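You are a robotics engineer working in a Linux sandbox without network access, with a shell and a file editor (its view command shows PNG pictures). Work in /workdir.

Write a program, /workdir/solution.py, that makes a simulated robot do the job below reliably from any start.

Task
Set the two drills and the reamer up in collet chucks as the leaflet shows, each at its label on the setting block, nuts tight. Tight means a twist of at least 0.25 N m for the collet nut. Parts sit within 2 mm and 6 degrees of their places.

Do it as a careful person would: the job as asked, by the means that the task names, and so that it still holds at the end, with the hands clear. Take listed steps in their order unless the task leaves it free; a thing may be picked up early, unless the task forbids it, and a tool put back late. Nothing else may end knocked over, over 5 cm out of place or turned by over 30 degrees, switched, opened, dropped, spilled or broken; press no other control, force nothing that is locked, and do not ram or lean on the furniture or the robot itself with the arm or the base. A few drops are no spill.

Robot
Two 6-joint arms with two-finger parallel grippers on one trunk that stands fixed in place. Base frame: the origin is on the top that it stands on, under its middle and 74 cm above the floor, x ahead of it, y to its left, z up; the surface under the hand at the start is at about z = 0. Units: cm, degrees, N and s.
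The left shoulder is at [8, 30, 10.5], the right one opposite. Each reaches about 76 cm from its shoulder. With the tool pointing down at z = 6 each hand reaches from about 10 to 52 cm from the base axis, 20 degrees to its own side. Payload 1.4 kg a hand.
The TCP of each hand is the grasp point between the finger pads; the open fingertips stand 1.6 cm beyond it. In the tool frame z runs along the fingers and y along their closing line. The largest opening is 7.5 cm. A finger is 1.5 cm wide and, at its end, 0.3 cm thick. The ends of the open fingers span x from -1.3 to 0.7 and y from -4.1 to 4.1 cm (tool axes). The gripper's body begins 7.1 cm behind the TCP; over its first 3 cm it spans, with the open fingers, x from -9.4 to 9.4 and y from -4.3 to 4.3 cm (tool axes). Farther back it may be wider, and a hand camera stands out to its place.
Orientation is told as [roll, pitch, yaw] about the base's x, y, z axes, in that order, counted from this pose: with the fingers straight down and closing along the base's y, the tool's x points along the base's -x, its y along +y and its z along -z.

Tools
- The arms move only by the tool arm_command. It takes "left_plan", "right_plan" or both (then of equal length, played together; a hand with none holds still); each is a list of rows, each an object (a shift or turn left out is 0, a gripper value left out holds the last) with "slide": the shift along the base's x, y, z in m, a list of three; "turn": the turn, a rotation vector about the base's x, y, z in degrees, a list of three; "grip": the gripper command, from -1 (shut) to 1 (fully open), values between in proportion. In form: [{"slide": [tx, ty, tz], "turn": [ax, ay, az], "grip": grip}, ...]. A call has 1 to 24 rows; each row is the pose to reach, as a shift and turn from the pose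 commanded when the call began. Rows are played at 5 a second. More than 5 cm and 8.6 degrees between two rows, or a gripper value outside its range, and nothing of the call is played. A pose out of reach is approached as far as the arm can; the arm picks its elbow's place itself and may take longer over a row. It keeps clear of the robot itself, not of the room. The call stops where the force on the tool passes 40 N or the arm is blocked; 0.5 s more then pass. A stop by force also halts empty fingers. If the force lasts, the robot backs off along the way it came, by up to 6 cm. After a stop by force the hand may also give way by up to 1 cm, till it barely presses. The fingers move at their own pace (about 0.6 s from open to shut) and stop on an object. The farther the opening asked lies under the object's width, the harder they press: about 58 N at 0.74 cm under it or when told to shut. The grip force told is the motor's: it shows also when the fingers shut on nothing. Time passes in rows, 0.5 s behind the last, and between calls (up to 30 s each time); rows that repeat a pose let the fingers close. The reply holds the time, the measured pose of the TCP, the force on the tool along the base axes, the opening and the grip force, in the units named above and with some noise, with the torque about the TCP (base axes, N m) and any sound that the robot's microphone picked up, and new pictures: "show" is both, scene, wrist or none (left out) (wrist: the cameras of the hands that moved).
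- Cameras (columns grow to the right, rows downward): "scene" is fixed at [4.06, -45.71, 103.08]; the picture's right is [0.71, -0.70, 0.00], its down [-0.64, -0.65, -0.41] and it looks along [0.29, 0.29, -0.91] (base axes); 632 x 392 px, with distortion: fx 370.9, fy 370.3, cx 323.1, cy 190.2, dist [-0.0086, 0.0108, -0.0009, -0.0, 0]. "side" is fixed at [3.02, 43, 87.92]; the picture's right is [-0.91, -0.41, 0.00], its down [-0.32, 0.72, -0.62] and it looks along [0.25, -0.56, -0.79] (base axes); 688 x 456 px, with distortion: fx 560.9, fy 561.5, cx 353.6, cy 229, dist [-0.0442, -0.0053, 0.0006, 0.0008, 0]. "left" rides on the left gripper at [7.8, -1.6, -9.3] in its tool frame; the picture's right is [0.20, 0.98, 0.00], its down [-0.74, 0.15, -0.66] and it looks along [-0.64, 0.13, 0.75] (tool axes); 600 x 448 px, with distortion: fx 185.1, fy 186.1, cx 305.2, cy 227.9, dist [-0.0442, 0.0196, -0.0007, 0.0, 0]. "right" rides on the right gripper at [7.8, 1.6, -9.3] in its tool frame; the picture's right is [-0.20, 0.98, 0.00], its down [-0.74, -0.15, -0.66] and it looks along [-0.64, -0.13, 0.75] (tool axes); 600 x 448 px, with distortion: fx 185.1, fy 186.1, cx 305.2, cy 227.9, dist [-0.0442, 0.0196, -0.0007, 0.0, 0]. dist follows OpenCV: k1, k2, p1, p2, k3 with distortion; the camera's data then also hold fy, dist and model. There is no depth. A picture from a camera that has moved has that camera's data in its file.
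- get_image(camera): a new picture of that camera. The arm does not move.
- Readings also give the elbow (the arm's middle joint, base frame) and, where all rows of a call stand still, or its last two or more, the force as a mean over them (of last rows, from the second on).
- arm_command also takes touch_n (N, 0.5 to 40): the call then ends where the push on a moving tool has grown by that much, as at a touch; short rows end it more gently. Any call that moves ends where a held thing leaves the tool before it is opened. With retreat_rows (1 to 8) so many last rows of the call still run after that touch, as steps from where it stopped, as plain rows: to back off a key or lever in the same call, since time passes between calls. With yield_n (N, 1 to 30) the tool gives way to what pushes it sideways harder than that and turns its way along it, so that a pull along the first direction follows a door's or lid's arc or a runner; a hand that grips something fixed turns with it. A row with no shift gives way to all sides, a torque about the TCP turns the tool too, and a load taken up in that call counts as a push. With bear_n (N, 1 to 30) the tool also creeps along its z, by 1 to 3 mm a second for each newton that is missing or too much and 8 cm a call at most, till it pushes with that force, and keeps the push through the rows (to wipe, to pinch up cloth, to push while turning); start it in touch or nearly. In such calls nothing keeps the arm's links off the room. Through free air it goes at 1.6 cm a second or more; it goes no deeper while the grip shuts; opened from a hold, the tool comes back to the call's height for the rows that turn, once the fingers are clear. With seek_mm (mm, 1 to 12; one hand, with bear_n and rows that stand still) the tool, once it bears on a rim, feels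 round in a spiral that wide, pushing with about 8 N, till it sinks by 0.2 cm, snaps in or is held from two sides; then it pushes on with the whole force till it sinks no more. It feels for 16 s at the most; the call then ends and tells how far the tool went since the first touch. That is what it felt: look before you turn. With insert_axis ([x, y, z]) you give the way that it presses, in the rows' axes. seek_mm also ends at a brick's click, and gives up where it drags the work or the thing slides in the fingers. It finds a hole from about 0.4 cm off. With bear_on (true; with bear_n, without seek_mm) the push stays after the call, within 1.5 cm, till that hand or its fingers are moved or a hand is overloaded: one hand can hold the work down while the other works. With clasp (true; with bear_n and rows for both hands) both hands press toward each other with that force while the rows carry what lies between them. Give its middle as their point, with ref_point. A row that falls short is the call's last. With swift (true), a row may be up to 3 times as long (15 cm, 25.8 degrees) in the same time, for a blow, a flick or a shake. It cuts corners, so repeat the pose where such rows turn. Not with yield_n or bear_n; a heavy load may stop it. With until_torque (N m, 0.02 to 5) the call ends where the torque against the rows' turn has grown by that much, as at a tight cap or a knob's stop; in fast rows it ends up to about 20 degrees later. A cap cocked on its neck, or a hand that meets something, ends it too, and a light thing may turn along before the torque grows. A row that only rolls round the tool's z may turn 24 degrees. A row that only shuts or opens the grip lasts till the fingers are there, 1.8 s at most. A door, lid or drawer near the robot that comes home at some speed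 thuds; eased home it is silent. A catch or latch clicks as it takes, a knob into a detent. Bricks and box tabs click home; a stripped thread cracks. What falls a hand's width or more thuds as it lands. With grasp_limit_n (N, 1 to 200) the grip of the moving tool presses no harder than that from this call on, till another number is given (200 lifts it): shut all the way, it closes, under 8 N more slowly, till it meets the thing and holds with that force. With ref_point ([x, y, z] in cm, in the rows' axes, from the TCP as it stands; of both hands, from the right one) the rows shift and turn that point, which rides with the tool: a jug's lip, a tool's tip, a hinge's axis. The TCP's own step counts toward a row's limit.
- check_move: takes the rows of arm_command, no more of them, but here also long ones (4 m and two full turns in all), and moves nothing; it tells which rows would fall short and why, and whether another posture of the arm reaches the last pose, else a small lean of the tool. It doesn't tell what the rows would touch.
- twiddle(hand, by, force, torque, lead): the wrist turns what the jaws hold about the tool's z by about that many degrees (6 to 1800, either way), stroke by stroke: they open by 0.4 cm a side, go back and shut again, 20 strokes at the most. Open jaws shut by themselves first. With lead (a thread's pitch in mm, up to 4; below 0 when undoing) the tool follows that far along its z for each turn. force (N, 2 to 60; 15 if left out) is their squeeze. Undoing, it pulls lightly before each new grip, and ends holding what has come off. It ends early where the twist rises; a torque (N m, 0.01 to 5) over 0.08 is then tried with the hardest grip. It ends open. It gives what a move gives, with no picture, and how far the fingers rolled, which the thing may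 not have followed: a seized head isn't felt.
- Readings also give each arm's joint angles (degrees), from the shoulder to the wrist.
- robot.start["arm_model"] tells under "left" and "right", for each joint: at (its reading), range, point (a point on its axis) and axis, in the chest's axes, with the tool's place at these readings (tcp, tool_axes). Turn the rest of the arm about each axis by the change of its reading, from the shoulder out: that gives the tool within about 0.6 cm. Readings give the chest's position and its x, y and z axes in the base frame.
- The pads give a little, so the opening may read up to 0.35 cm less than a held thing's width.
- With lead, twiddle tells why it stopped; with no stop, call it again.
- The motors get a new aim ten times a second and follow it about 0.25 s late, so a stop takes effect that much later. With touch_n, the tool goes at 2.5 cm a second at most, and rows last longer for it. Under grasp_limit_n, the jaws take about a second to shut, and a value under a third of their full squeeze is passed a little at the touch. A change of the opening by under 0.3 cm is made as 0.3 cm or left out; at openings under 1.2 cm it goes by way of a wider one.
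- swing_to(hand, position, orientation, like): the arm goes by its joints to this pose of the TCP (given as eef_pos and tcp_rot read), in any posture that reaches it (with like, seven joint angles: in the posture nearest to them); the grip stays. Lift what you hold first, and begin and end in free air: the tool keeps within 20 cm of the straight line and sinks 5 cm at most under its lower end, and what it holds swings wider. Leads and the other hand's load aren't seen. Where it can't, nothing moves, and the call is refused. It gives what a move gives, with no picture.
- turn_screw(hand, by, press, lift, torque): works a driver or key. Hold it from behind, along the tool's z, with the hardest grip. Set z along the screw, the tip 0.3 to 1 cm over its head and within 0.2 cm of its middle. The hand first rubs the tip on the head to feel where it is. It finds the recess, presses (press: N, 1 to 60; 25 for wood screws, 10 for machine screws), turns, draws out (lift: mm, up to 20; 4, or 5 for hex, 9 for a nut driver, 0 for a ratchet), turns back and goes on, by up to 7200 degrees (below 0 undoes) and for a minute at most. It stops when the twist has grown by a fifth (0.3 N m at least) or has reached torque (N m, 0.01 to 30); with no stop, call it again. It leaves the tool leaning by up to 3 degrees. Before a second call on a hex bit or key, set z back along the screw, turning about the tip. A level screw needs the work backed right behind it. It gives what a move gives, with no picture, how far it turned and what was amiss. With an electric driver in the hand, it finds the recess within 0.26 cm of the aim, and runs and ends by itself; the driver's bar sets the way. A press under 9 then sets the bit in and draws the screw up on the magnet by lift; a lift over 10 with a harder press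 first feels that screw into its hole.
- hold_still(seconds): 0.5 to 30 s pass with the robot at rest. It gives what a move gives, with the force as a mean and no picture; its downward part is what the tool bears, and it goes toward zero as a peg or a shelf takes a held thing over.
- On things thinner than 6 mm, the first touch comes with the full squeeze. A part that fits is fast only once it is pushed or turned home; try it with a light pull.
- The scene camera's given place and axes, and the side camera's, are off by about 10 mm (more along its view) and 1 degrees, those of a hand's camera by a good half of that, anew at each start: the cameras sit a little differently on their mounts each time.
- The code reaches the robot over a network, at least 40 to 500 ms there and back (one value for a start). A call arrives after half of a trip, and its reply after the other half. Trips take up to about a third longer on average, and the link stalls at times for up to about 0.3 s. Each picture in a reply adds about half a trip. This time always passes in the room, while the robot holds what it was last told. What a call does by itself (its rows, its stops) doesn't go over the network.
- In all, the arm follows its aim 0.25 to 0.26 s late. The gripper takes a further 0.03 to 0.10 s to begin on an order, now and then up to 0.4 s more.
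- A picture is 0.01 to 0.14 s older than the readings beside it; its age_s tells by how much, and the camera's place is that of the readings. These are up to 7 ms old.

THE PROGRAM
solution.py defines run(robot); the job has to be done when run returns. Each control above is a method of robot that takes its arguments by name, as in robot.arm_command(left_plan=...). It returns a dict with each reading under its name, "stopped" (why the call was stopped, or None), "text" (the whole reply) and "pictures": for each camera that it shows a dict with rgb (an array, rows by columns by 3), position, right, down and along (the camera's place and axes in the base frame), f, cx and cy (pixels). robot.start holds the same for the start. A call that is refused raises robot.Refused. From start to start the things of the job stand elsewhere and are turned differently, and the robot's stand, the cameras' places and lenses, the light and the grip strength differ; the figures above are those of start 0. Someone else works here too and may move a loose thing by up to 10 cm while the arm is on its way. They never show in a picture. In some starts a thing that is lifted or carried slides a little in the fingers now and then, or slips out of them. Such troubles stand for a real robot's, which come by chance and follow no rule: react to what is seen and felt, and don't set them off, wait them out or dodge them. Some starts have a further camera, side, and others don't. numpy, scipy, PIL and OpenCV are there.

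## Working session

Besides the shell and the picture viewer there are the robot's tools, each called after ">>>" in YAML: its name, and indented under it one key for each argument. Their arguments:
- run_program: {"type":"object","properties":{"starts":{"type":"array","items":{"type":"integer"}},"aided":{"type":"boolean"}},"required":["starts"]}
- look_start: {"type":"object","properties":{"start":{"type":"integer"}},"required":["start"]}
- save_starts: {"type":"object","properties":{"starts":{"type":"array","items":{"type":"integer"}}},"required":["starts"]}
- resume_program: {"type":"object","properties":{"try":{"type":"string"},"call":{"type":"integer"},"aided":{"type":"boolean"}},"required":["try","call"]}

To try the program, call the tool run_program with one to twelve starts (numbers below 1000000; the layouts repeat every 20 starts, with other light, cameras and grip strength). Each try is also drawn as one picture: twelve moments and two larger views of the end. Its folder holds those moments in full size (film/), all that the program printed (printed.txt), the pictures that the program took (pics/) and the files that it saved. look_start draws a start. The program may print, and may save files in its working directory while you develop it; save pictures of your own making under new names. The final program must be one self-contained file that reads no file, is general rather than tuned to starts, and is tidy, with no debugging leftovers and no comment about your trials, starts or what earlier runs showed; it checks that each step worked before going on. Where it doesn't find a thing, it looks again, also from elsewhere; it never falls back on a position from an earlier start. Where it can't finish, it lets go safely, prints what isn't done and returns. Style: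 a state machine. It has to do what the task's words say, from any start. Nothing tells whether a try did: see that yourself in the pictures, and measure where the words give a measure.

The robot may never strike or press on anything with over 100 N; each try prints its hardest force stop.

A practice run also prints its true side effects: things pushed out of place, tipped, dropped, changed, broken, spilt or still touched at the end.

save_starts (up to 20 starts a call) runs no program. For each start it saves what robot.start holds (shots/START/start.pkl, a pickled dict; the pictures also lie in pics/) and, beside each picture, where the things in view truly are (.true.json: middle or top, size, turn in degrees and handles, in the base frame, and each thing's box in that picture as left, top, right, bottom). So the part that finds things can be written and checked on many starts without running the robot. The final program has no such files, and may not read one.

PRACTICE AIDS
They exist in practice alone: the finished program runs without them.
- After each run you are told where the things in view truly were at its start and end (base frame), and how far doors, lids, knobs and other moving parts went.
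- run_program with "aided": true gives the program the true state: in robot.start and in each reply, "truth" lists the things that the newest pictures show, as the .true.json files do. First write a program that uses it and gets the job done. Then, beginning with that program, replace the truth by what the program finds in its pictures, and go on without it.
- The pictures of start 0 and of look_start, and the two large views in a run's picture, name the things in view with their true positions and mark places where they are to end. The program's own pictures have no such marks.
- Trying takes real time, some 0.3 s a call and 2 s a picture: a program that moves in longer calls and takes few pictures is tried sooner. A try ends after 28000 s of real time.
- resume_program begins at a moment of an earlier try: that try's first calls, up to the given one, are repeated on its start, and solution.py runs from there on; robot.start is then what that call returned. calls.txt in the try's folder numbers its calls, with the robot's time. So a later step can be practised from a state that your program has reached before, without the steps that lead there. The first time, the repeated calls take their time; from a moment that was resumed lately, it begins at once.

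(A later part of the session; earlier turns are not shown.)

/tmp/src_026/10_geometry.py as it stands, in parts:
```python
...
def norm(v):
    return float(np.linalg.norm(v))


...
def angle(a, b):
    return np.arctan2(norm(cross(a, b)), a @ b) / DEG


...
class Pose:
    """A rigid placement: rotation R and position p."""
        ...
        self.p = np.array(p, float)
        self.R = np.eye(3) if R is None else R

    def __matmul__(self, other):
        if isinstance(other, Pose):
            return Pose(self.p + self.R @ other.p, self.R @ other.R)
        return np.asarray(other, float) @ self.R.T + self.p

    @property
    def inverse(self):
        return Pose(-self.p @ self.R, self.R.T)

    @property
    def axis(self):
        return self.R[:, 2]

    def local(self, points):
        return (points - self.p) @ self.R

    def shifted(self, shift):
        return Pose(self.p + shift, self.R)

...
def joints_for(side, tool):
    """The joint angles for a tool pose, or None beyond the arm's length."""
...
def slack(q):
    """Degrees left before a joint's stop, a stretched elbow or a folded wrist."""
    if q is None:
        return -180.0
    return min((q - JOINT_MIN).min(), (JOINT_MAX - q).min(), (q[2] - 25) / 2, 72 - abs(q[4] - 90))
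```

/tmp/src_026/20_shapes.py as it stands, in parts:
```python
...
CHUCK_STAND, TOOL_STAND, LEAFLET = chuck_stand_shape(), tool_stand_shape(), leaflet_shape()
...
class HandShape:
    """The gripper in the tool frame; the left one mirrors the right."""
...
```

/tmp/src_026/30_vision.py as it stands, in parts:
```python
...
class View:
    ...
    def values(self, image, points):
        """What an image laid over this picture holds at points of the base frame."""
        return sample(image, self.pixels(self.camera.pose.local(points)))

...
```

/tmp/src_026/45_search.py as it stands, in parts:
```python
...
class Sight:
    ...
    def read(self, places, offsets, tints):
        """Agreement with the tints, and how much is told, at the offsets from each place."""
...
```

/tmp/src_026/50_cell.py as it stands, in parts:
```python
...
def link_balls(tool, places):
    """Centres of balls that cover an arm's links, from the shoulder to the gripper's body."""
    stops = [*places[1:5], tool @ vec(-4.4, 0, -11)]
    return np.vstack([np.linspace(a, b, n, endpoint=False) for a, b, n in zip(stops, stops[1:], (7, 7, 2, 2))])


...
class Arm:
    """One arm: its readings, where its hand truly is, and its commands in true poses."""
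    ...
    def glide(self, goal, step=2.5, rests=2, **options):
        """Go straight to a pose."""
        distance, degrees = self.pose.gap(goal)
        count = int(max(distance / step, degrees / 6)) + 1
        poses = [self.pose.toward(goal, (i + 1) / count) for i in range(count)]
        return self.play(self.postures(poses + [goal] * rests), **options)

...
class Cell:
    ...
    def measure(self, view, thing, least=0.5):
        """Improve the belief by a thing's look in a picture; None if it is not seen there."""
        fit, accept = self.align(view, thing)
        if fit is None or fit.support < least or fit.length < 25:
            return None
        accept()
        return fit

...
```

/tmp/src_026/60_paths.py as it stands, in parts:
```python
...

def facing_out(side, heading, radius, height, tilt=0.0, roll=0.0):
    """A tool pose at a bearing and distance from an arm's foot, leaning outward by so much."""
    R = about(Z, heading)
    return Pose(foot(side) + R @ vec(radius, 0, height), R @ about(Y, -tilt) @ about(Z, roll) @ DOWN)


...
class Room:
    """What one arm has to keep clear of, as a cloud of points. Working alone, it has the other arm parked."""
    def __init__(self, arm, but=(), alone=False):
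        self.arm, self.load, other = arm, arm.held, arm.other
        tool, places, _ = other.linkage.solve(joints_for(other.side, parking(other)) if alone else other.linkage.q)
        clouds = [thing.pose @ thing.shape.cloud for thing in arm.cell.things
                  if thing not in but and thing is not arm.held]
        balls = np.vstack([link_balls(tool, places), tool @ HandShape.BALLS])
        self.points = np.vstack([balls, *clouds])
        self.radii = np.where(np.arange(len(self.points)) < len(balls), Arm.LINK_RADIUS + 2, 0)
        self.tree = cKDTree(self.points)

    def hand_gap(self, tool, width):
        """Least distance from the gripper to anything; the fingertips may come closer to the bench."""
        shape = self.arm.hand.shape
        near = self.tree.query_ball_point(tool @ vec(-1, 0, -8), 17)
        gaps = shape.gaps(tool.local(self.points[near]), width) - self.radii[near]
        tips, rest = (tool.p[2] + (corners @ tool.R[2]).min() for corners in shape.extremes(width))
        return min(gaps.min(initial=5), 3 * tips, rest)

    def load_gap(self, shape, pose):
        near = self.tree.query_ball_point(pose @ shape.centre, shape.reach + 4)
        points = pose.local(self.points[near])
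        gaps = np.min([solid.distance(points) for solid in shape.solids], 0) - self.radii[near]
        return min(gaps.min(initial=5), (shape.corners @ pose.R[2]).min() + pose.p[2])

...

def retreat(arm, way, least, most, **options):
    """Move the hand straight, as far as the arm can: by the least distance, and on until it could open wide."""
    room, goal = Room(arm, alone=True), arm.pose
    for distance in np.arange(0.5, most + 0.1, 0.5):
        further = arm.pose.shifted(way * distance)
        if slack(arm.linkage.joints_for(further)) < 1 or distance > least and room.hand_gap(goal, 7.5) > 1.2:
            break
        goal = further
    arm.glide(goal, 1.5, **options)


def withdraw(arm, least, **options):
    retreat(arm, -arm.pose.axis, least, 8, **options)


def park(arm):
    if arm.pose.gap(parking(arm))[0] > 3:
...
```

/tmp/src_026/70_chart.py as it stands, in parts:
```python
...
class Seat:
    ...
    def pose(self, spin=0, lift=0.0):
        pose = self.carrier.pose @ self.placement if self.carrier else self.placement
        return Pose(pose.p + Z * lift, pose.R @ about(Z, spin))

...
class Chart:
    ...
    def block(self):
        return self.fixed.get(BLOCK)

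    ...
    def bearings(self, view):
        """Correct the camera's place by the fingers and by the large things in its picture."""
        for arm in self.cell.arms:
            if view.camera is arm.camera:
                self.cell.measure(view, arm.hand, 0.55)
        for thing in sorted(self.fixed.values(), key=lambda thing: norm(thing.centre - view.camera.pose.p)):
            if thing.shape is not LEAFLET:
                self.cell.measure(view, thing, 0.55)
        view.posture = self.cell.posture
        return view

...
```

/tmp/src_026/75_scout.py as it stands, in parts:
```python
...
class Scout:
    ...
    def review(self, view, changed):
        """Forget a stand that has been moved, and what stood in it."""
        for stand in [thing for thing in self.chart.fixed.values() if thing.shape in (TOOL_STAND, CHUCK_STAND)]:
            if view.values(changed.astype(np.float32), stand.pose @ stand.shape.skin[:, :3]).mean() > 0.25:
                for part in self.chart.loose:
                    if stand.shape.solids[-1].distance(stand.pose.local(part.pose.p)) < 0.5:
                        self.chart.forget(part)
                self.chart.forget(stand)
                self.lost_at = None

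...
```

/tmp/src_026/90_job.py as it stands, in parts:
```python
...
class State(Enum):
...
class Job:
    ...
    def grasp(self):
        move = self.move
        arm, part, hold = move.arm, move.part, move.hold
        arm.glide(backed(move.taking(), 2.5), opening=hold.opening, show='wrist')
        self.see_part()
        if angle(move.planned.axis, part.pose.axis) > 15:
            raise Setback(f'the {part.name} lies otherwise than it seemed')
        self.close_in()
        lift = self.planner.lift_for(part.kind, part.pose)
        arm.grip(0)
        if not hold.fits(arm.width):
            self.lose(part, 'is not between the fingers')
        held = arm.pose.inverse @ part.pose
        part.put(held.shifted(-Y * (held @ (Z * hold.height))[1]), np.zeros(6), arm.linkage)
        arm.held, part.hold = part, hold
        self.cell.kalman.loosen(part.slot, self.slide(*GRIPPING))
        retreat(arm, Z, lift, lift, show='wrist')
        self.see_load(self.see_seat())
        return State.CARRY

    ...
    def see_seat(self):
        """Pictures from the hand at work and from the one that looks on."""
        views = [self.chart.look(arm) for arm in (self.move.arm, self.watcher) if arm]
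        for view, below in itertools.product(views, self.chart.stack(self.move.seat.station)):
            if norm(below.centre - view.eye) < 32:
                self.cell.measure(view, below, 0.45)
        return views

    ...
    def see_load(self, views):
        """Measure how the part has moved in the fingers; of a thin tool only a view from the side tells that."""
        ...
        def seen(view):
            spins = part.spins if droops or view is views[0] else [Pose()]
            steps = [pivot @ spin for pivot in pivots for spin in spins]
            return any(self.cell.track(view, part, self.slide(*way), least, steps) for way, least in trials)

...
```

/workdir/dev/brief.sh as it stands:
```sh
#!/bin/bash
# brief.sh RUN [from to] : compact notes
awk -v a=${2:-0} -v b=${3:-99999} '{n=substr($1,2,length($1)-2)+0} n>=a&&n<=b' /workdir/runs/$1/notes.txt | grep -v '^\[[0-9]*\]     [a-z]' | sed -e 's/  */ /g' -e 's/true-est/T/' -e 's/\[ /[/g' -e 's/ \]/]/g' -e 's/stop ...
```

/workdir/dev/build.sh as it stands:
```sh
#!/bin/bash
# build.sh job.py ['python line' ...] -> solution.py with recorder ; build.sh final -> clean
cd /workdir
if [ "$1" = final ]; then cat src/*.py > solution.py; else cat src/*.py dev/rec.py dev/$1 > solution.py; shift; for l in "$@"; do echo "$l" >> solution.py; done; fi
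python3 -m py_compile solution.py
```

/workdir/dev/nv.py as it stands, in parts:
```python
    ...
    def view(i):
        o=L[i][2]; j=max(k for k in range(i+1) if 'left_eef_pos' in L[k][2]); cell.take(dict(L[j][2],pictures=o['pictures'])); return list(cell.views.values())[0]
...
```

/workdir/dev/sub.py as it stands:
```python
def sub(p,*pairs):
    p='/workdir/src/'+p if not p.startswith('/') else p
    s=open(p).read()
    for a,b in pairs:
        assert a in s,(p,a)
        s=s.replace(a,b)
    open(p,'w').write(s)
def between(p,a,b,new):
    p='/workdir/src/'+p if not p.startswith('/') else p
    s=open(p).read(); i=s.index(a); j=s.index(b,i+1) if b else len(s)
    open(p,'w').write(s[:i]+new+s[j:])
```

```bash
cd /workdir && W=150 dev/brief.sh 026_start165 55 122 | grep -v "resemblance\|== \(APPROACH\|GRASP\|INSERT\|RELEASE\)"; grep -h "leaflet" runs/026_start1{65,77}/notes.txt | head; W=150 dev/brief.sh 026_start177 176 200 | grep -v "resemblance\|== \(APPROACH\|GRASP\|INSERT\|RELEASE\)"
```

```text
[55] stopped: row 9 (right hand): the force on the tool changed by as much as was asked; the 
[55] play p [37.89 -10.24 2.12] w 4.88 F [0.66 1.46 1.] T [0.04 -0.05 0.]
[56] grip p [37.89 -10.22 2.11] w 6.7 F [-0.3 -0.27 0.09] T [-0.02 0. -0.03]
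[57] track r chuck [37.9 -9.95 1.91] yaw 0.6 tilt 91.0 T [-0.6 0.25 0.19] yaw -180.0 tilt 90 sup 0.57 len 496 off 1.4
[57] == CHOOSE t=209
[57] plan right chuck [37.9 -9.95 1.91] yaw 0.6 tilt 91.0 T [-0.6 0.25 0.19] yaw -180.0 tilt 90 -> 0 pitch 53 tilt 38
[59] track r chuck [37.81 -9.92 1.94] yaw 0.3 tilt 91.5 T [-0.51 0.22 0.16] yaw -180.0 tilt 90 sup 0.54 len 419 off 0.7
[60] track r chuck [37.93 -9.92 1.85] yaw 0.1 tilt 91.7 T [-0.63 0.22 0.25] yaw -180.0 tilt 90 sup 0.43 len 463 off 2.7
[61] play p [37.89 -13.21 2.] w 5.31 F [-1.36 -0.55 1.27] T [-0.13 -0.06 -0.03]
[62] grip p [37.88 -13.21 2.01] w 3.14 F [0.36 -0.21 0.3] T [-0.02 0.04 -0.02]
[63] track r chuck [37.75 -10.54 2.58] yaw -1.8 tilt 68.2 T [-0.65 0.34 0.12] yaw -180.0 tilt 66 sup 0.57 len 464 off 2.3
[63] == CARRY t=226
[67] watch [-7.42 22.4 12.11]
[69] track r chuck [27.57 -14.95 10.59] yaw 94.2 tilt 22.8 T [-1.17 0.35 0.21] yaw -85.0 tilt 24 sup 0.73 len 442 off 2.4
[69] track l chuck [27.15 -14.97 10.97] yaw 95.4 tilt 22.9 T [-0.75 0.37 -0.17] yaw -85.0 tilt 24 sup 0.58 len 157 off 3.6
[69] == CARRY t=241
[74] watch [-7.46 22.43 12.16]
[76] track r chuck [27.69 -14.49 10.55] yaw 90.4 tilt 2.0 T [-0.99 0.39 0.25] yaw -90.0 tilt 3 sup 0.73 len 433 off 2.1
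[76] track l chuck [27.39 -14.46 10.98] yaw 112.9 tilt 2.3 T [-0.69 0.36 -0.18] yaw -90.0 tilt 3 sup 0.60 len 166 off 1.3
[76] == CARRY t=259
[81] watch [12.36 23.98 14.43]
[83] track r chuck [27.09 -14.95 10.31] yaw 67.8 tilt 0.4 T [-0.99 0.55 0.39] yaw -112.0 tilt 1 sup 0.75 len 436 off 1.1
[83] track l chuck [26.77 -14.98 10.72] yaw 68.6 tilt 4.0 T [-0.67 0.58 -0.02] yaw -112.0 tilt 1 sup 0.62 len 139 off 1.5
[83] == CARRY t=279
[88] watch [-7.4 22.41 12.15]
[90] track r chuck [26.95 -14.86 10.44] yaw 88.9 tilt 3.6 T [-0.95 0.36 0.26] yaw -91.0 tilt 3 sup 0.69 len 454 off 4.7
[90] track l chuck [26.76 -14.91 10.8] yaw 114.9 tilt 2.4 T [-0.76 0.41 -0.1] yaw -91.0 tilt 3 sup 0.60 len 183 off 1.0
[90] == CARRY t=298
[95] watch [12.37 23.96 14.37]
[97] track r chuck [27.02 -14.83 10.36] yaw 64.2 tilt 2.3 T [-0.92 0.53 0.34] yaw -116.0 tilt 1 sup 0.75 len 442 off 0.9
[97] track l chuck [26.73 -14.9 10.79] yaw 66.2 tilt 3.7 T [-0.63 0.6 -0.09] yaw -116.0 tilt 1 sup 0.66 len 142 off 1.2
[97] == CARRY t=317
[97] !other seat None False
[100] watch None
[100] track r chuck [38.13 -18.65 3.62] yaw 70.6 tilt 58.9 T [-0.63 0.55 0.38] yaw -111.0 tilt 61 sup 0.54 len 465 off 4.1
[101] play p [38.58 -20.61 4.] w 3.14 F [-0.64 -0.08 -4.45] T [-0.16 -0.04 0.02]
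[102] grip p [38.44 -20.11 4.99] w 5.25 F [-0.54 0.04 -1.12] T [-0.04 -0.02 0.02]
[103] track r chuck [40.97 -18.57 1.72] yaw -156.6 tilt 89.0 T [-0.47 0.57 0.38] yaw -156.0 tilt 90 sup 0.47 len 330 off 5.1
[103] == CHOOSE t=341
[103] plan right chuck [40.97 -18.57 1.72] yaw -156.6 tilt 89.0 T [-0.47 0.57 0.38] yaw -156.0 tilt 90 -> None pitch 53 tilt 39
[104] track r chuck [40.97 -18.22 1.68] yaw -153.3 tilt 91.9 T [-0.47 0.22 0.42] yaw -156.0 tilt 90 sup 0.55 len 406 off 1.6
[105] track r chuck [40.92 -18.2 1.71] yaw -153.2 tilt 92.0 T [-0.42 0.2 0.39] yaw -156.0 tilt 90 sup 0.53 len 465 off 2.3
[106] stopped: row 5 (right hand): the force on the tool changed by as much as was asked; the 
[106] play p [42.25 -22.19 3.13] w 5.25 F [-1.5 -0.4 0.7] T [0.01 0.01 0.]
[107] stopped: row 3 (right hand): the force on the tool changed by as much as was asked; the 
[107] play p [42.25 -22.2 3.05] w 5.25 F [-1.2 0.5 0.5] T [-0.01 -0.03 -0.01]
[108] stopped: row 2 (right hand): the force on the tool changed by as much as was asked; the 
[108] play p [42.13 -22.21 3.09] w 5.21 F [1.6 0.4 1.6] T [-0.17 0.01 -0.07]
[108] !! grasp: the hand does not get to the chuck
[108] == RECOVER t=352
[109] grip p [42.37 -22.15 3.32] w 6.44 F [-0.07 0.4 4.79] T [-0.64 -0.05 0.06]
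[110] == CHOOSE t=355
[110] plan right chuck [40.92 -18.2 1.71] yaw -153.2 tilt 92.0 T [-0.42 0.2 0.39] yaw -156.0 tilt 90 -> None pitch 75 tilt 17
[111] track r chuck [40.93 -18.2 1.96] yaw 23.8 tilt 89.3 T [-0.43 0.2 0.14] yaw -156.0 tilt 90 sup 0.58 len 384 off 4.1
[112] track r chuck [41. -18.28 1.95] yaw 23.2 tilt 89.9 T [-0.5 0.28 0.15] yaw -156.0 tilt 90 sup 0.60 len 367 off 1.0
[113] play p [42.18 -21.35 2.47] w 5.21 F [0.45 -0.22 0.74] T [0. 0. 0.01]
[114] grip p [42.18 -21.27 2.42] w 3.17 F [-1.94 -0.51 0.25] T [0.05 -0.01 -0.01]
[115] track r chuck [41.37 -18.67 3.02] yaw -14.8 tilt 74.6 T [-0.47 0.17 -0.22] yaw -157.0 tilt 71 sup 0.55 len 439 off 1.5
[115] == CARRY t=364
[118] watch [-6.76 20.57 7.]
[120] track r chuck [25.25 -15.27 9.78] yaw 33.3 tilt 7.8 T [-0.35 0.27 0.12] yaw -76.0 tilt 3 sup 0.57 len 392 off 1.1
[120] track l chuck [25.47 -15.22 9.88] yaw 110.2 tilt 2.1 T [-0.57 0.22 0.02] yaw -76.0 tilt 3 sup 0.64 len 184 off 1.5
[120] == CARRY t=379
[9]     leaflet [ 59.66 -31.14  13.25] yaw -83.1 tilt 0.0 
[13]     leaflet [ 59.66 -31.14  13.25] yaw -83.1 tilt 0.0 
[17]     leaflet [ 59.66 -31.14  13.25] yaw -83.1 tilt 0.0 true-est [-1.06  0.84  0.05] yaw -83.0 tilt 0
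[9]     leaflet [ 56.7  -19.55  13.25] yaw -86.4 tilt 0.0 
[11]     leaflet [ 56.7  -19.55  13.25] yaw -86.4 tilt 0.0 
[51]     leaflet [ 56.7  -19.55  13.25] yaw -86.4 tilt 0.0 
[53]     leaflet [ 56.7  -19.55  13.25] yaw -86.4 tilt 0.0 
[114]     leaflet [ 56.7  -19.55  13.25] yaw -86.4 tilt 0.0 
[118]     leaflet [ 56.7  -19.55  13.25] yaw -86.4 tilt 0.0 true-est [-0.6   0.55  0.05] yaw -87.0 tilt 0
[181]     leaflet [ 56.7  -19.55  13.25] yaw -86.4 tilt 0.0 
[176] == CARRY t=489
[177] stopped: row 12 (right hand): the held thing left the tool; the commanded pose is now th
[177] ['heard: thud']
[177] !! carry: the reamer has slipped out of the fingers
[177] == RECOVER t=493
[181] hints [array([45.2, -18.8, 1.]), array([46.4, -24.8, 1.])]
[181] == SEARCH t=500
[181] == INSPECT t=500
[182] peer [45.7 -21.64 0.5] from [33.64 -25.1 20.22]
[183] peer [45.7 -21.64 0.5] from [47.73 -15.02 22.49]
[183] examine [45.7 -21.64 0.5] 2 0.33 reamer [45.4 -21.64 0.5] tilt 90
[183] accept reamer [45.51 -21.7 0.53] yaw 10.4 tilt 90.9 T [-0.31 -0.6 -0.03] yaw 10.0 tilt 90 4.38
[183] == SEARCH t=510
[183] == CHOOSE t=510
[183] plan right reamer [45.51 -21.7 0.53] yaw 10.4 tilt 90.9 T [-0.31 -0.6 -0.03] yaw 10.0 tilt 90 -> None pitch 90 tilt 1
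[185] track r reamer [45.47 -21.75 0.54] yaw 9.9 tilt 89.2 T [-0.27 -0.55 -0.04] yaw 10.0 tilt 90 sup 0.72 len 238 off 1.0
[186] track r reamer [45.48 -21.83 0.54] yaw 9.9 tilt 89.2 T [-0.28 -0.47 -0.04] yaw 10.0 tilt 90 sup 0.82 len 260 off 1.5
[187] stopped: row 5 (right hand): the force on the tool changed by as much as was asked; the 
[187] play p [45.23 -20.23 2.86] w 2.94 F [-1.3 -0.4 0.6] T [-0.01 0.02 -0.02]
[188] stopped: row 3 (right hand): the force on the tool changed by as much as was asked; the 
[188] play p [45.08 -20.29 2.61] w 2.94 F [-0.8 0.8 0.1] T [-0.01 0. -0.03]
[189] stopped: row 3 (right hand): the force on the tool changed by as much as was asked; the 
[189] play p [45.04 -20.32 2.36] w 2.94 F [-0.7 0.6 -0.8] T [-0.03 0. 0.01]
[189] !! grasp: the hand does not get to the reamer
[189] == RECOVER t=542
[190] grip p [44.93 -20.39 2.41] w 4.15 F [-0.85 -0.29 -0.06] T [-0.04 0.02 0.01]
[191] == CHOOSE t=546
[191] plan right reamer [45.48 -21.83 0.54] yaw 9.9 tilt 89.2 T [-0.28 -0.47 -0.04] yaw 10.0 tilt 90 -> None pitch -90 tilt 15
[193] track r reamer [45.51 -21.79 0.56] yaw 10.0 tilt 89.3 T [-0.31 -0.51 -0.06] yaw 10.0 tilt 90 sup 0.88 len 155 off 1.0
[194] track r reamer [45.48 -22.07 0.56] yaw 9.8 tilt 88.6 T [-0.28 -0.23 -0.06] yaw 10.0 tilt 90 sup 0.93 len 169 off 0.5
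[195] play p [44.36 -18.08 2.18] w 2.94 F [-1.03 -0.55 2.23] T [-0.05 0.03 0.01]
[196] grip p [44.39 -18.11 2.11] w 0.87 F [-1.04 -0.1 0.53] T [-0.01 0. 0.]
[197] == CARRY t=582
[199] watch None
[200] stopped: row 8 (right hand): the force on the tool changed by as much as was asked; the 
[200] play p [13.81 -46.08 1.95] w 0.87 F [-0.4 -1.2 0.7] T [-0.01 0.04 -0.01]
```

```bash
cd /workdir && python3 - <<'E'
exec(open('dev/sub.py').read())
sub('90_job.py',("spins = part.spins if droops or view is views[0] else [Pose()]","spins = part.spins if view is views[0] else [Pose()]"),
("retreat(arm, Z, lift, lift, show='wrist')\n        self.see_load(self.see_seat())\n        return State.CARRY","retreat(arm, Z, lift, 8, show='wrist')\n        self.see_load(self.see_seat())\n        return State.CARRY"))
between('70_chart.py','        for thing in sorted(self.fixed.values()','        view.posture =','''        if self.block:
            slant = angle(view.eye - self.block.centre, Z)
            self.cell.measure(view, self.block, np.interp(slant, (58, 66), (0.55, 0.44)))
        for stand in sorted(self.stands, key=lambda stand: norm(stand.centre - view.eye)):
            self.cell.measure(view, stand, 0.55)
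''')
sub('70_chart.py',('''    @property
    def loose(self):''','''    @property
    def stands(self):
        return [self.fixed[shape] for shape in (TOOL_STAND, CHUCK_STAND) if shape in self.fixed]

    @property
    def loose(self):'''))
sub('75_scout.py',("for stand in [thing for thing in self.chart.fixed.values() if thing.shape in (TOOL_STAND, CHUCK_STAND)]:","for stand in self.chart.stands:"))
between('60_paths.py','        clouds = [thing.pose','        self.tree =','''        things = [thing for thing in arm.cell.things if thing not in but and thing is not arm.held]
        clouds = [link_balls(tool, places), tool @ HandShape.BALLS, *(thing.pose @ thing.shape.cloud for thing in things)]
        radii = [Arm.LINK_RADIUS + 2] * 2 + [LEAFLET_MARGIN * (thing.shape is LEAFLET) for thing in things]
        self.points, self.radii = np.vstack(clouds), np.repeat(radii, [len(cloud) for cloud in clouds])
''')
sub('60_paths.py',('''def facing_out(''','''LEAFLET_MARGIN = 1.0


def facing_out('''))
between('60_paths.py','def retreat(','def withdraw','''def retreat(arm, way, least, most, **options):
    """Move the hand straight, as far as the arm can: by the least distance, and on until it has room."""
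    room, goal = Room(arm, alone=True), arm.pose

    def gap(tool):
        return room.load_gap(arm.held.shape, tool @ arm.held.placement) if arm.held else room.hand_gap(tool, 7.5)

    for distance in np.arange(0.5, most + 0.1, 0.5):
        further = arm.pose.shifted(way * distance)
        if slack(arm.linkage.joints_for(further)) < 1 or distance > least and gap(goal) > 1.2:
            break
        goal = further
    arm.glide(goal, 1.5, **options)


''')
E
grep -n "def distance" -A12 src/10_geometry.py; sed -n 299,360p src/20_shapes.py
(timeout 550 python3 dev/p2.py 0 1 2 3 4 5 6 > /tmp/a.txt 2>&1 &) ; timeout 550 python3 dev/p2.py 7 8 9 10 11 12 13 14 15 16 17 18 19 | cut -c1-150; cut -c1-150 /tmp/a.txt
```

```text
149:    def distance(self, points):
150-        return (points @ self.planes[:, :3].T + self.planes[:, 3]).max(-1)
151-
152-    def entry(self, eye, points, grow):
153-        """At what share of the way from the eye to each point the solid begins; 1 where it is missed."""
154-        near = self.planes[:, :3] @ eye + self.planes[:, 3] - grow
155-        far = points @ self.planes[:, :3].T + self.planes[:, 3] - grow
156-        share = near / np.where(near == far, 1e-9, near - far)
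157-        enter = np.where((near > 0) & (far <= 0), share, 0).max(1)
158-        leave = np.where((near <= 0) & (far > 0), share, 1).min(1)
159-        return np.where(~((near > 0) & (far > 0)).any(1) & (enter < leave), enter, 1)
160-
161-    def hides(self, eye, points, grow):
class HandShape:
    """The gripper in the tool frame; the left one mirrors the right."""
    # Finger (-1 or 1), the ends of a silhouette edge, points on it, least opening that shows it.
    EDGES = ((-1, (0.77, -2.0, -4.64), (0.77, -0.68, -1.47), 10, 0),
             (-1, (0.75, -0.54, -0.72), (0.76, -0.21, 1.08), 5, 0),
             (-1, (0.63, -2.29, -6.51), (0.65, -2.27, -5.1), 5, 0),
             (-1, (-1.15, -0.01, 0.71), (-4.85, -0.23, -3.4), 10, 3),
             (-1, (0.61, -0.07, 1.42), (0.5, -0.05, 1.48), 2, 3),
             (1, (0.74, 0.19, 1.08), (0.73, 0.52, -0.73), 5, 0),
             (1, (0.75, 0.67, -1.48), (0.77, 2.39, -5.66), 12, 0),
             (1, (-6.05, 0.22, -4.68), (-1.1, -0.1, 0.71), 10, 6),
             (1, (0.6, -0.05, 1.42), (0.7, 0.1, 1.35), 2, 3),
             (1, (0.0, 2.29, -6.27), (-3.0, 2.32, -6.25), 6, 6))
    TIP = Solid([(0.75, 0, 1.55), (0.75, 0.2, 1.55), (-0.4, 0, 1.55), (-0.4, 0.2, 1.55),
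                 (0.75, 0, -1.1), (0.75, 0.6, -1.1), (-2.8, 0, -1.1), (-2.8, 0.6, -1.1)])
    ROOT = Solid([(0.75, 0, -1.1), (0.75, 0.6, -1.1), (-2.8, 0, -1.1), (-2.8, 0.6, -1.1),
                  (0.75, 2.4, -5.3), (-6.6, 2.4, -5.3), (-6.6, 0, -5.3),
                  (0.75, 0, -7.2), (0.75, 2.4, -7.2), (-8, 0, -7.2), (-8, 2.4, -7.2)])
    BODY = (Solid.box((-9.5, 0.8), (-4.4, 4.4), (-10.2, -6.3)), Solid.box((-7.5, -1.3), (-3.1, 3.1), (-20, -10)))

    BALLS = np.array([(0, 0, -2), (-4, 0, -7), (6, 0, -9.3)])

    def __init__(self, side):
        self.mirror = vec(1, -side, 1)
        self.camera = Solid([*Solid.box((5.9, 9.8), (-0.3, 3.5), (-11.6, -7.5)).corners * self.mirror,
                             *Solid.box((0, 1), (-1, 1), (-13, -9)).corners])
        self.width = 7.5
        self.solids = ()

    def outline(self, eye):
        rows = []
        for finger, a, b, count, least in self.EDGES:
            if self.width >= least:
                ends = (np.array([b, a]) + finger * self.width / 2 * Y) * self.mirror
                rows.append(line(*ends[::int(self.mirror[1])], count, BRIGHTENS, 0))
        return np.vstack(rows)

    def extremes(self, width):
        """The corners of the fingertips, and those of all the rest."""
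        tips, roots = (np.vstack([(solid.corners + width / 2 * Y) * (1, sign, 1) for sign in (1, -1)])
                       for solid in (self.TIP, self.ROOT))
        return tips, np.vstack([roots, self.camera.corners, *(solid.corners for solid in self.BODY)])

    def gaps(self, points, width):
        """How far points given in the tool frame are from the gripper."""
        folded = np.c_[points[:, 0], np.abs(points[:, 1]) - width / 2, points[:, 2]]
        return np.min([solid.distance(folded) for solid in (self.TIP, self.ROOT)] +
                      [solid.distance(points) for solid in (*self.BODY, self.camera)], 0)

    def hides(self, eye, points, grow):
        hidden = np.any([solid.hides(eye, points, grow) for solid in self.BODY], 0)
        for finger in (1, -1):
            flip, shift = vec(1, finger, 1), self.width / 2 * Y
            for solid in (self.TIP, self.ROOT):
                hidden |= solid.hides(eye * flip - shift, points * flip - shift, grow)
        return hidden


7 5s ch2 r60(35,16) ch1 r15(27,33) ch0 l35(50,17) me2 r15(27,29) sm1 r15(18,29) la0 r15(47,29) re2 r15(27,25) tw1 r15(32,24) sp0 r25(28,35) nu2 r25(48
8 5s ch2 r15(27,32) ch1 r35(24,42) ch0 l35(16,31) me2 r15(39,29) sm1 r15(24,29) la0 r15(47,29) re2 r15(29,24) tw1 r15(30,25) sp0 r15(26,25) nu2 r25(49
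9 7s ch2 r15(25,32) ch1 r25(22,39) ch0 l25(37,21) me2 r15(43,26) sm1 r15(43,27) la0 r15(47,29) re2 r25(42,29) tw1 r15(38,22) sp0 r15(30,25) nu2 r25(26
10 7s ch2 r15(24,32) ch1 l35(37,20) ch0 l25(39,25) me2 r15(36,29) sm1 r15(47,30) la0 r15(47,29) re2 r15(34,25) tw1 r25(41,36) sp0 r15(31,25) nu2 r25(4
11 6s ch2 r15(29,35) ch1 r15(24,34) ch0 l25(39,22) me2 r15(32,29) sm1 r15(46,30) la0 r15(47,29) re2 r15(35,25) tw1 r15(38,25) sp0 r25(37,37) nu2 r25(4
12 5s ch2 r15(24,32) ch1 l35(26,20) ch0 l25(37,25) me2 r15(33,29) sm1 r15(37,30) la0 r15(47,29) re2 r25(42,34) tw1 r15(38,25) sp0 r25(35,37) nu2 r25(3
13 16s ch2 r15(22,35) ch1 r15(17,35) ch[4.8]R l105(15,21) ch0 l53(25,23) me2 r15(39,29) sm1 r15(47,30) la0 r15(43,29) re2 r15(32,25) tw1 r25(38,36) sp
14 7s ch2 r25(16,42) ch1 l25(42,25) ch0 l15(31,30) me2 r15(32,30) sm1 r15(36,29) la0 r15(44,25) re2 r15(37,25) tw1 r25(47,37) sp0 r25(41,32) nu2 r25(1
15 12s ch2 r15(23,32) ch1 l35(35,20) ch[4.8]R l105(10,38) ch0 l53(20,23) me2 r15(29,29) sm1 r15(45,30) la0 r15(36,29) re2 r15(29,25) tw1 r15(34,25) sp
16 6s ch2 l35(47,23) ch1 l25(29,26) ch0 l15(21,27) me2 r15(31,30) sm1 r15(40,29) la0 r15(34,25) re2 r15(31,25) tw1 r25(40,37) sp0 r25(35,32) nu2 r25(4
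17 5s ch2 r15(21,32) ch1 l35(40,25) ch0 l25(27,29) me2 r15(34,26) sm1 r15(43,28) la0 r-50(31,23) re2 r25(42,29) tw1 r15(37,24) sp0 r15(31,25) nu2 r25(
18 5s ch2 r25(18,34) ch1 l35(47,19) ch0 l25(22,22) me2 r-15(22,17) sm1 r15(40,30) la0 r15(38,29) re2 r25(37,34) tw1 r15(37,25) sp0 r25(31,37) nu2 r25(
19 6s ch2 r15(22,35) ch1 r25(27,45) ch0 l25(43,23) me2 r8(29,22) sm1 r15(35,30) la0 r15(36,29) re2 r15(24,25) tw1 r15(29,25) sp0 r25(27,37) nu2 r15(41
0 42s ch1 l35(34,19) ch[2.2]R l-75(5,39) ch0 l53(31,23) ch[4.8]R r105(20,20) ch2 r53(23,24) me2 r15(29,29) sm1 r15(47,30) la0 r15(42,29) re2 r15(28,25
1 5s ch2 r25(22,44) ch1 l35(40,19) ch0 l25(26,22) me2 r15(35,29) sm1 r15(47,30) la0 r15(46,29) re2 r15(29,25) tw1 r15(35,25) sp0 r25(30,37) nu2 r25(42
2 5s ch2 r15(31,24) ch1 r25(16,40) ch0 r25(19,42) me2 r25(27,31) sm1 r25(17,37) la0 r25(13,41) re2 r45(13,42) tw1 r35(15,41) sp0 r60(18,34) nu2 r25(41
3 6s ch1 l75(7,27) ch2 r15(20,35) ch0 r35(18,40) me2 r8(37,22) sm1 r15(45,29) la0 r15(47,29) re2 r25(28,34) tw1 r15(23,24) sp0 r25(23,35) nu2 r25(40,3
4 5s ch2 r25(28,44) ch1 r25(19,44) ch0 l25(38,22) me2 r15(36,29) sm1 r15(36,29) la0 r15(34,29) re2 r15(36,25) tw1 r15(38,25) sp0 r25(39,37) nu2 r25(42
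5 10s ch2 r15(32,27) ch1 l45(36,25) ch[4.8]R r-90(28,30) ch0 r53(30,28) me2 r-35(19,18) sm1 r15(47,27) la0 r15(45,29) re2 r25(44,29) tw1 r15(38,22) sp
6 6s ch2 r25(20,44) ch1 r15(15,28) ch0 r35(20,40) me2 r15(29,29) sm1 r15(40,29) la0 r15(38,29) re2 r15(24,25) tw1 r25(33,34) sp0 r15(21,25) nu2 r25(38
```

```bash
cd /workdir && cp -r src /tmp/src_027 && dev/build.sh job.py "LIMIT=lambda job: last()['time']>3000 or job.setbacks>=8"
```

```text
(no output)
```

>>> run_program:
  starts: [175,185,180,193,183,195]
  aided: true

```text
start 175: the program ran to its end; ended at 841 s after 232 calls; force stops 0; side effects: tl chuck2 is still touched; picture: runs/027_start175/film.png
truly, at the start (base frame, cm): collet chuck middle [26.6, 30.9, 4.5], turned 26.0 degrees; large collet middle [19.9, -43.9, 1.8], turned -131.0 degrees; spot drill middle [44.9, -50.7, 5.7], turned -81.0 degrees; collet chuck middle [52.2, 9.1, 2.4], turned 76.0 degrees; small collet middle [26.8, -53.7, 1.8], turned 107.0 degrees; twist drill middle [43.0, -38.4, 5.7], turned -81.0 degrees; collet chuck middle [37.8, -1.0, 5.0], turned 22.0 degrees; medium collet middle [20.2, -34.5, 1.8], turned 126.0 degrees; reamer middle [43.9, -44.5, 5.7], turned -81.0 degrees; collet nut middle [19.0, 24.0, 1.3], turned 10.0 degrees; collet nut middle [15.9, 4.4, 1.3], turned -139.0 degrees; collet nut middle [19.4, -5.7, 1.3], turned -90.0 degrees; drill stand middle [41.0, -45.0, 1.7], turned -81.0 degrees; chuck stand middle [42.3, 10.6, 2.3], turned -102.0 degrees; safety goggles middle [64.0, 35.0, 3.7], turned -70.0 degrees; leaflet middle [65.7, -11.1, 13.3], turned -93.0 degrees
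truly, at the end (base frame, cm): collet chuck middle [31.0, -18.0, 5.3], turned -91.0 degrees; large collet middle [31.0, -9.6, 9.2], turned -19.0 degrees; spot drill middle [44.9, -50.7, 5.7], turned -81.0 degrees; collet chuck middle [31.0, -9.5, 5.3], turned 90.0 degrees; small collet middle [31.0, -18.0, 9.2], turned -167.0 degrees; twist drill middle [43.0, -38.4, 5.7], turned -81.0 degrees; collet chuck middle [31.0, -26.6, 5.3], turned -90.0 degrees; medium collet middle [12.7, -31.5, 1.8], turned 110.0 degrees; reamer middle [43.9, -44.5, 5.7], turned -81.0 degrees; collet nut middle [19.0, 24.0, 1.3], turned 10.0 degrees; collet nut middle [15.9, 4.4, 1.3], turned -139.0 degrees; collet nut middle [19.4, -5.7, 1.3], turned -90.0 degrees; drill stand middle [41.0, -45.0, 1.7], turned -81.0 degrees
approach: the medium collet is not where it was
push: the medium collet had to be pushed to where it can be taken
push: the medium collet had to be pushed to where it can be taken
push: the medium collet had to be pushed to where it can be taken
push: the medium collet had to be pushed to where it can be taken
push: the medium collet had to be pushed to where it can be taken
push: the medium collet had to be pushed to where it can be taken
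push: the medium collet had to be pushed to where it can be taken
push: the medium collet had to be pushed to where it can be taken

start 185: the program ran to its end; ended at 1040 s after 371 calls; force stops 0; side effects: none; picture: runs/027_start185/film.png
truly, at the start (base frame, cm): collet chuck middle [51.2, 11.3, 4.5], turned 167.0 degrees; large collet middle [30.0, -46.4, 2.2], turned -108.0 degrees; spot drill middle [33.9, -54.2, 5.7], turned -108.0 degrees; collet chuck middle [21.6, 4.9, 2.1], turned 85.0 degrees; small collet middle [13.0, -56.4, 1.8], turned 90.0 degrees; twist drill middle [37.6, -42.4, 5.7], turned -108.0 degrees; collet chuck middle [41.1, -16.7, 4.5], turned 34.0 degrees; medium collet middle [16.4, -33.0, 1.8], turned -31.0 degrees; reamer middle [35.7, -48.3, 5.7], turned -108.0 degrees; collet nut middle [17.0, 20.4, 1.3], turned 30.0 degrees; collet nut middle [15.8, 9.3, 1.3], turned 161.0 degrees; collet nut middle [15.2, -0.6, 1.3], turned 55.0 degrees; drill stand middle [32.9, -47.4, 1.7], turned -108.0 degrees; safety goggles middle [59.0, 30.0, 3.7], turned -70.0 degrees; chuck stand middle [33.8, 9.5, 2.3], turned -94.0 degrees; leaflet middle [58.6, -30.3, 13.3], turned -83.0 degrees
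truly, at the end (base frame, cm): collet chuck middle [26.0, -23.0, 5.3], turned 88.0 degrees; large collet middle [26.0, -14.5, 9.2], turned -43.0 degrees; spot drill middle [26.0, -14.5, 11.7], turned -27.0 degrees; collet chuck middle [26.0, -14.5, 5.3], turned -92.0 degrees; small collet middle [26.0, -23.0, 9.2], turned -179.0 degrees; twist drill middle [26.0, -23.0, 11.7], turned -75.0 degrees; collet chuck middle [26.0, -31.5, 5.3], turned 88.0 degrees; medium collet middle [26.0, -31.5, 9.2], turned -75.0 degrees; reamer middle [26.0, -31.5, 11.7], turned -84.0 degrees; collet nut middle [26.0, -14.5, 10.0], turned -21.0 degrees; collet nut middle [26.0, -23.0, 10.0], turned 81.0 degrees; collet nut middle [26.0, -31.5, 10.0], turned -44.0 degrees; drill stand middle [32.9, -47.4, 1.7], turned -108.0 degrees
insert: the right arm cannot reach along its way

start 180: the program ran to its end; ended at 1315 s after 428 calls; force stops 0; side effects: none; picture: runs/027_start180/film.png
truly, at the start (base frame, cm): collet chuck middle [46.1, 18.6, 5.1], turned -111.0 degrees; large collet middle [19.3, -49.2, 1.8], turned 59.0 degrees; spot drill middle [43.9, -54.8, 5.7], turned -80.0 degrees; collet chuck middle [52.5, 0.5, 2.4], turned 78.0 degrees; small collet middle [19.4, -56.2, 1.8], turned 115.0 degrees; twist drill middle [41.8, -42.6, 5.7], turned -80.0 degrees; collet chuck middle [37.5, -6.8, 2.4], turned 38.0 degrees; medium collet middle [13.9, -41.8, 1.8], turned -141.0 degrees; reamer middle [42.9, -48.7, 5.7], turned -80.0 degrees; collet nut middle [12.4, 9.1, 1.3], turned 178.0 degrees; collet nut middle [26.6, 11.8, 1.3], turned -85.0 degrees; collet nut middle [14.7, -4.7, 1.3], turned 28.0 degrees; chuck stand middle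 [43.3, 11.4, 2.3], turned -111.0 degrees; drill stand middle [39.9, -49.2, 1.7], turned -80.0 degrees; safety goggles middle [64.0, 35.0, 3.7], turned -70.0 degrees; notebook middle [61.0, -68.0, 0.7], turned -102.0 degrees
truly, at the end (base frame, cm): collet chuck middle [31.0, -18.0, 5.3], turned -92.0 degrees; large collet middle [31.0, -9.5, 9.2], turned 162.0 degrees; spot drill middle [31.0, -9.5, 11.7], turned -15.0 degrees; collet chuck middle [31.0, -9.5, 5.3], turned 88.0 degrees; small collet middle [31.0, -18.0, 9.2], turned -162.0 degrees; twist drill middle [31.0, -18.0, 11.7], turned -38.0 degrees; collet chuck middle [31.0, -26.5, 5.3], turned 88.0 degrees; medium collet middle [31.0, -26.5, 9.2], turned -47.0 degrees; reamer middle [31.0, -26.5, 11.7], turned -1.0 degrees; collet nut middle [31.0, -26.5, 10.0], turned 92.0 degrees; collet nut middle [31.0, -18.0, 10.0], turned -141.0 degrees; collet nut middle [31.0, -9.5, 10.0], turned -67.0 degrees; drill stand middle [39.9, -49.2, 1.7], turned -80.0 degrees
grasp: the reamer is not between the fingers
carry: the nut has slipped out of the fingers

start 193: the program ran to its end; ended at 999 s after 370 calls; force stops 0; side effects: none; picture: runs/027_start193/film.png
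truly, at the start (base frame, cm): collet chuck middle [53.8, 11.2, 2.1], turned 90.0 degrees; large collet middle [35.7, -44.9, 2.2], turned -112.0 degrees; spot drill middle [38.9, -53.0, 5.7], turned -112.0 degrees; collet chuck middle [35.6, 5.6, 5.0], turned -96.0 degrees; small collet middle [24.6, -50.4, 1.8], turned 42.0 degrees; twist drill middle [43.6, -41.5, 5.7], turned -112.0 degrees; collet chuck middle [39.5, -3.7, 5.1], turned -96.0 degrees; medium collet middle [19.4, -47.4, 1.8], turned -124.0 degrees; reamer middle [41.2, -47.2, 5.7], turned -112.0 degrees; collet nut middle [20.2, 24.1, 1.3], turned -101.0 degrees; collet nut middle [27.0, 22.1, 1.3], turned 32.0 degrees; collet nut middle [21.9, 10.4, 1.3], turned -166.0 degrees; drill stand middle [38.4, -46.1, 1.7], turned -112.0 degrees; safety goggles middle [64.0, 35.0, 3.7], turned -70.0 degrees; chuck stand middle [40.3, 4.0, 2.3], turned -96.0 degrees; notebook middle [61.0, -68.0, 0.7], turned -102.0 degrees
truly, at the end (base frame, cm): collet chuck middle [31.0, -9.5, 5.3], turned 88.0 degrees; large collet middle [31.0, -9.5, 9.2], turned -45.0 degrees; spot drill middle [31.0, -9.5, 11.7], turned -32.0 degrees; collet chuck middle [31.0, -18.0, 5.3], turned -92.0 degrees; small collet middle [31.0, -18.0, 9.2], turned 113.0 degrees; twist drill middle [31.1, -18.0, 11.7], turned -76.0 degrees; collet chuck middle [31.0, -26.5, 5.3], turned -92.0 degrees; medium collet middle [31.0, -26.5, 9.2], turned -60.0 degrees; reamer middle [31.0, -26.6, 11.7], turned -78.0 degrees; collet nut middle [31.0, -18.0, 10.0], turned -174.0 degrees; collet nut middle [31.0, -9.5, 10.0], turned -25.0 degrees; collet nut middle [31.0, -26.5, 10.0], turned 86.0 degrees; drill stand middle [38.4, -46.1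, 1.7], turned -112.0 degrees
grasp: the chuck has slipped out of the fingers

start 183: the program ran to its end; ended at 895 s after 328 calls; force stops 0; side effects: none; picture: runs/027_start183/film.png
truly, at the start (base frame, cm): collet chuck middle [32.3, 18.6, 4.5], turned 149.0 degrees; large collet middle [20.4, -56.0, 1.8], turned -40.0 degrees; spot drill middle [40.8, -64.2, 5.7], turned -106.0 degrees; collet chuck middle [25.0, 3.0, 2.1], turned -96.0 degrees; small collet middle [14.6, -60.1, 1.8], turned -23.0 degrees; twist drill middle [44.2, -52.3, 5.7], turned -106.0 degrees; collet chuck middle [46.6, -11.2, 4.5], turned 88.0 degrees; medium collet middle [26.7, -43.1, 1.8], turned 127.0 degrees; reamer middle [42.5, -58.3, 5.7], turned -106.0 degrees; collet nut middle [20.2, 8.9, 1.3], turned 92.0 degrees; collet nut middle [10.6, 0.2, 1.3], turned -1.0 degrees; collet nut middle [15.5, -13.7, 1.3], turned 109.0 degrees; drill stand middle [39.6, -57.5, 1.7], turned -106.0 degrees; safety goggles middle [64.0, 25.0, 3.7], turned -70.0 degrees; chuck stand middle [37.9, 0.1, 2.3], turned -91.0 degrees; leaflet middle [61.6, -23.4, 13.3], turned -89.0 degrees
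truly, at the end (base frame, cm): collet chuck middle [31.0, -19.5, 5.3], turned 88.0 degrees; large collet middle [31.0, -19.5, 9.2], turned 43.0 degrees; spot drill middle [31.0, -19.5, 11.7], turned -40.0 degrees; collet chuck middle [31.0, -36.5, 5.3], turned 88.0 degrees; small collet middle [31.0, -28.0, 9.2], turned 57.0 degrees; twist drill middle [31.0, -28.0, 11.7], turned -75.0 degrees; collet chuck middle [31.0, -28.0, 5.3], turned 88.0 degrees; medium collet middle [31.0, -36.5, 9.2], turned -160.0 degrees; reamer middle [31.0, -36.5, 11.7], turned -92.0 degrees; collet nut middle [31.0, -36.5, 10.0], turned -23.0 degrees; collet nut middle [31.0, -19.5, 10.0], turned -154.0 degrees; collet nut middle [31.0, -28.0, 10.0], turned 51.0 degrees; drill stand middle [39.6, -57.5, 1.7], turned -106.0 degrees
grasp: the hand does not get to the nut

start 195: the program ran to its end; ended at 979 s after 331 calls; force stops 0; side effects: none; picture: runs/027_start195/film.png
truly, at the start (base frame, cm): collet chuck middle [26.6, 30.9, 4.5], turned 26.0 degrees; large collet middle [19.9, -43.9, 1.8], turned -131.0 degrees; spot drill middle [44.9, -50.7, 5.7], turned -81.0 degrees; collet chuck middle [52.2, 9.1, 2.4], turned 76.0 degrees; small collet middle [26.8, -53.7, 1.8], turned 107.0 degrees; twist drill middle [43.0, -38.4, 5.7], turned -81.0 degrees; collet chuck middle [37.8, -1.0, 5.0], turned 22.0 degrees; medium collet middle [20.2, -34.5, 1.8], turned 126.0 degrees; reamer middle [43.9, -44.5, 5.7], turned -81.0 degrees; collet nut middle [19.0, 24.0, 1.3], turned 10.0 degrees; collet nut middle [15.9, 4.4, 1.3], turned -139.0 degrees; collet nut middle [19.4, -5.7, 1.3], turned -90.0 degrees; drill stand middle [41.0, -45.0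, 1.7], turned -81.0 degrees; chuck stand middle [42.3, 10.6, 2.3], turned -102.0 degrees; safety goggles middle [64.0, 35.0, 3.7], turned -70.0 degrees; leaflet middle [65.7, -11.1, 13.3], turned -93.0 degrees
truly, at the end (base frame, cm): collet chuck middle [31.0, -18.0, 5.3], turned -92.0 degrees; large collet middle [31.0, -9.5, 9.2], turned -22.0 degrees; spot drill middle [31.0, -9.5, 11.7], turned -17.0 degrees; collet chuck middle [31.0, -9.5, 5.3], turned 88.0 degrees; small collet middle [31.0, -18.0, 9.2], turned -165.0 degrees; twist drill middle [31.0, -18.0, 11.7], turned -40.0 degrees; collet chuck middle [31.0, -26.5, 5.3], turned -92.0 degrees; medium collet middle [31.0, -26.5, 9.2], turned -164.0 degrees; reamer middle [31.0, -26.5, 11.7], turned -51.0 degrees; collet nut middle [31.0, -9.5, 10.0], turned -41.0 degrees; collet nut middle [31.0, -26.5, 10.0], turned 139.0 degrees; collet nut middle [31.0, -18.0, 10.0], turned 74.0 degrees; drill stand middle [41.0, -45.0, 1.7], turned -81.0 degrees
```

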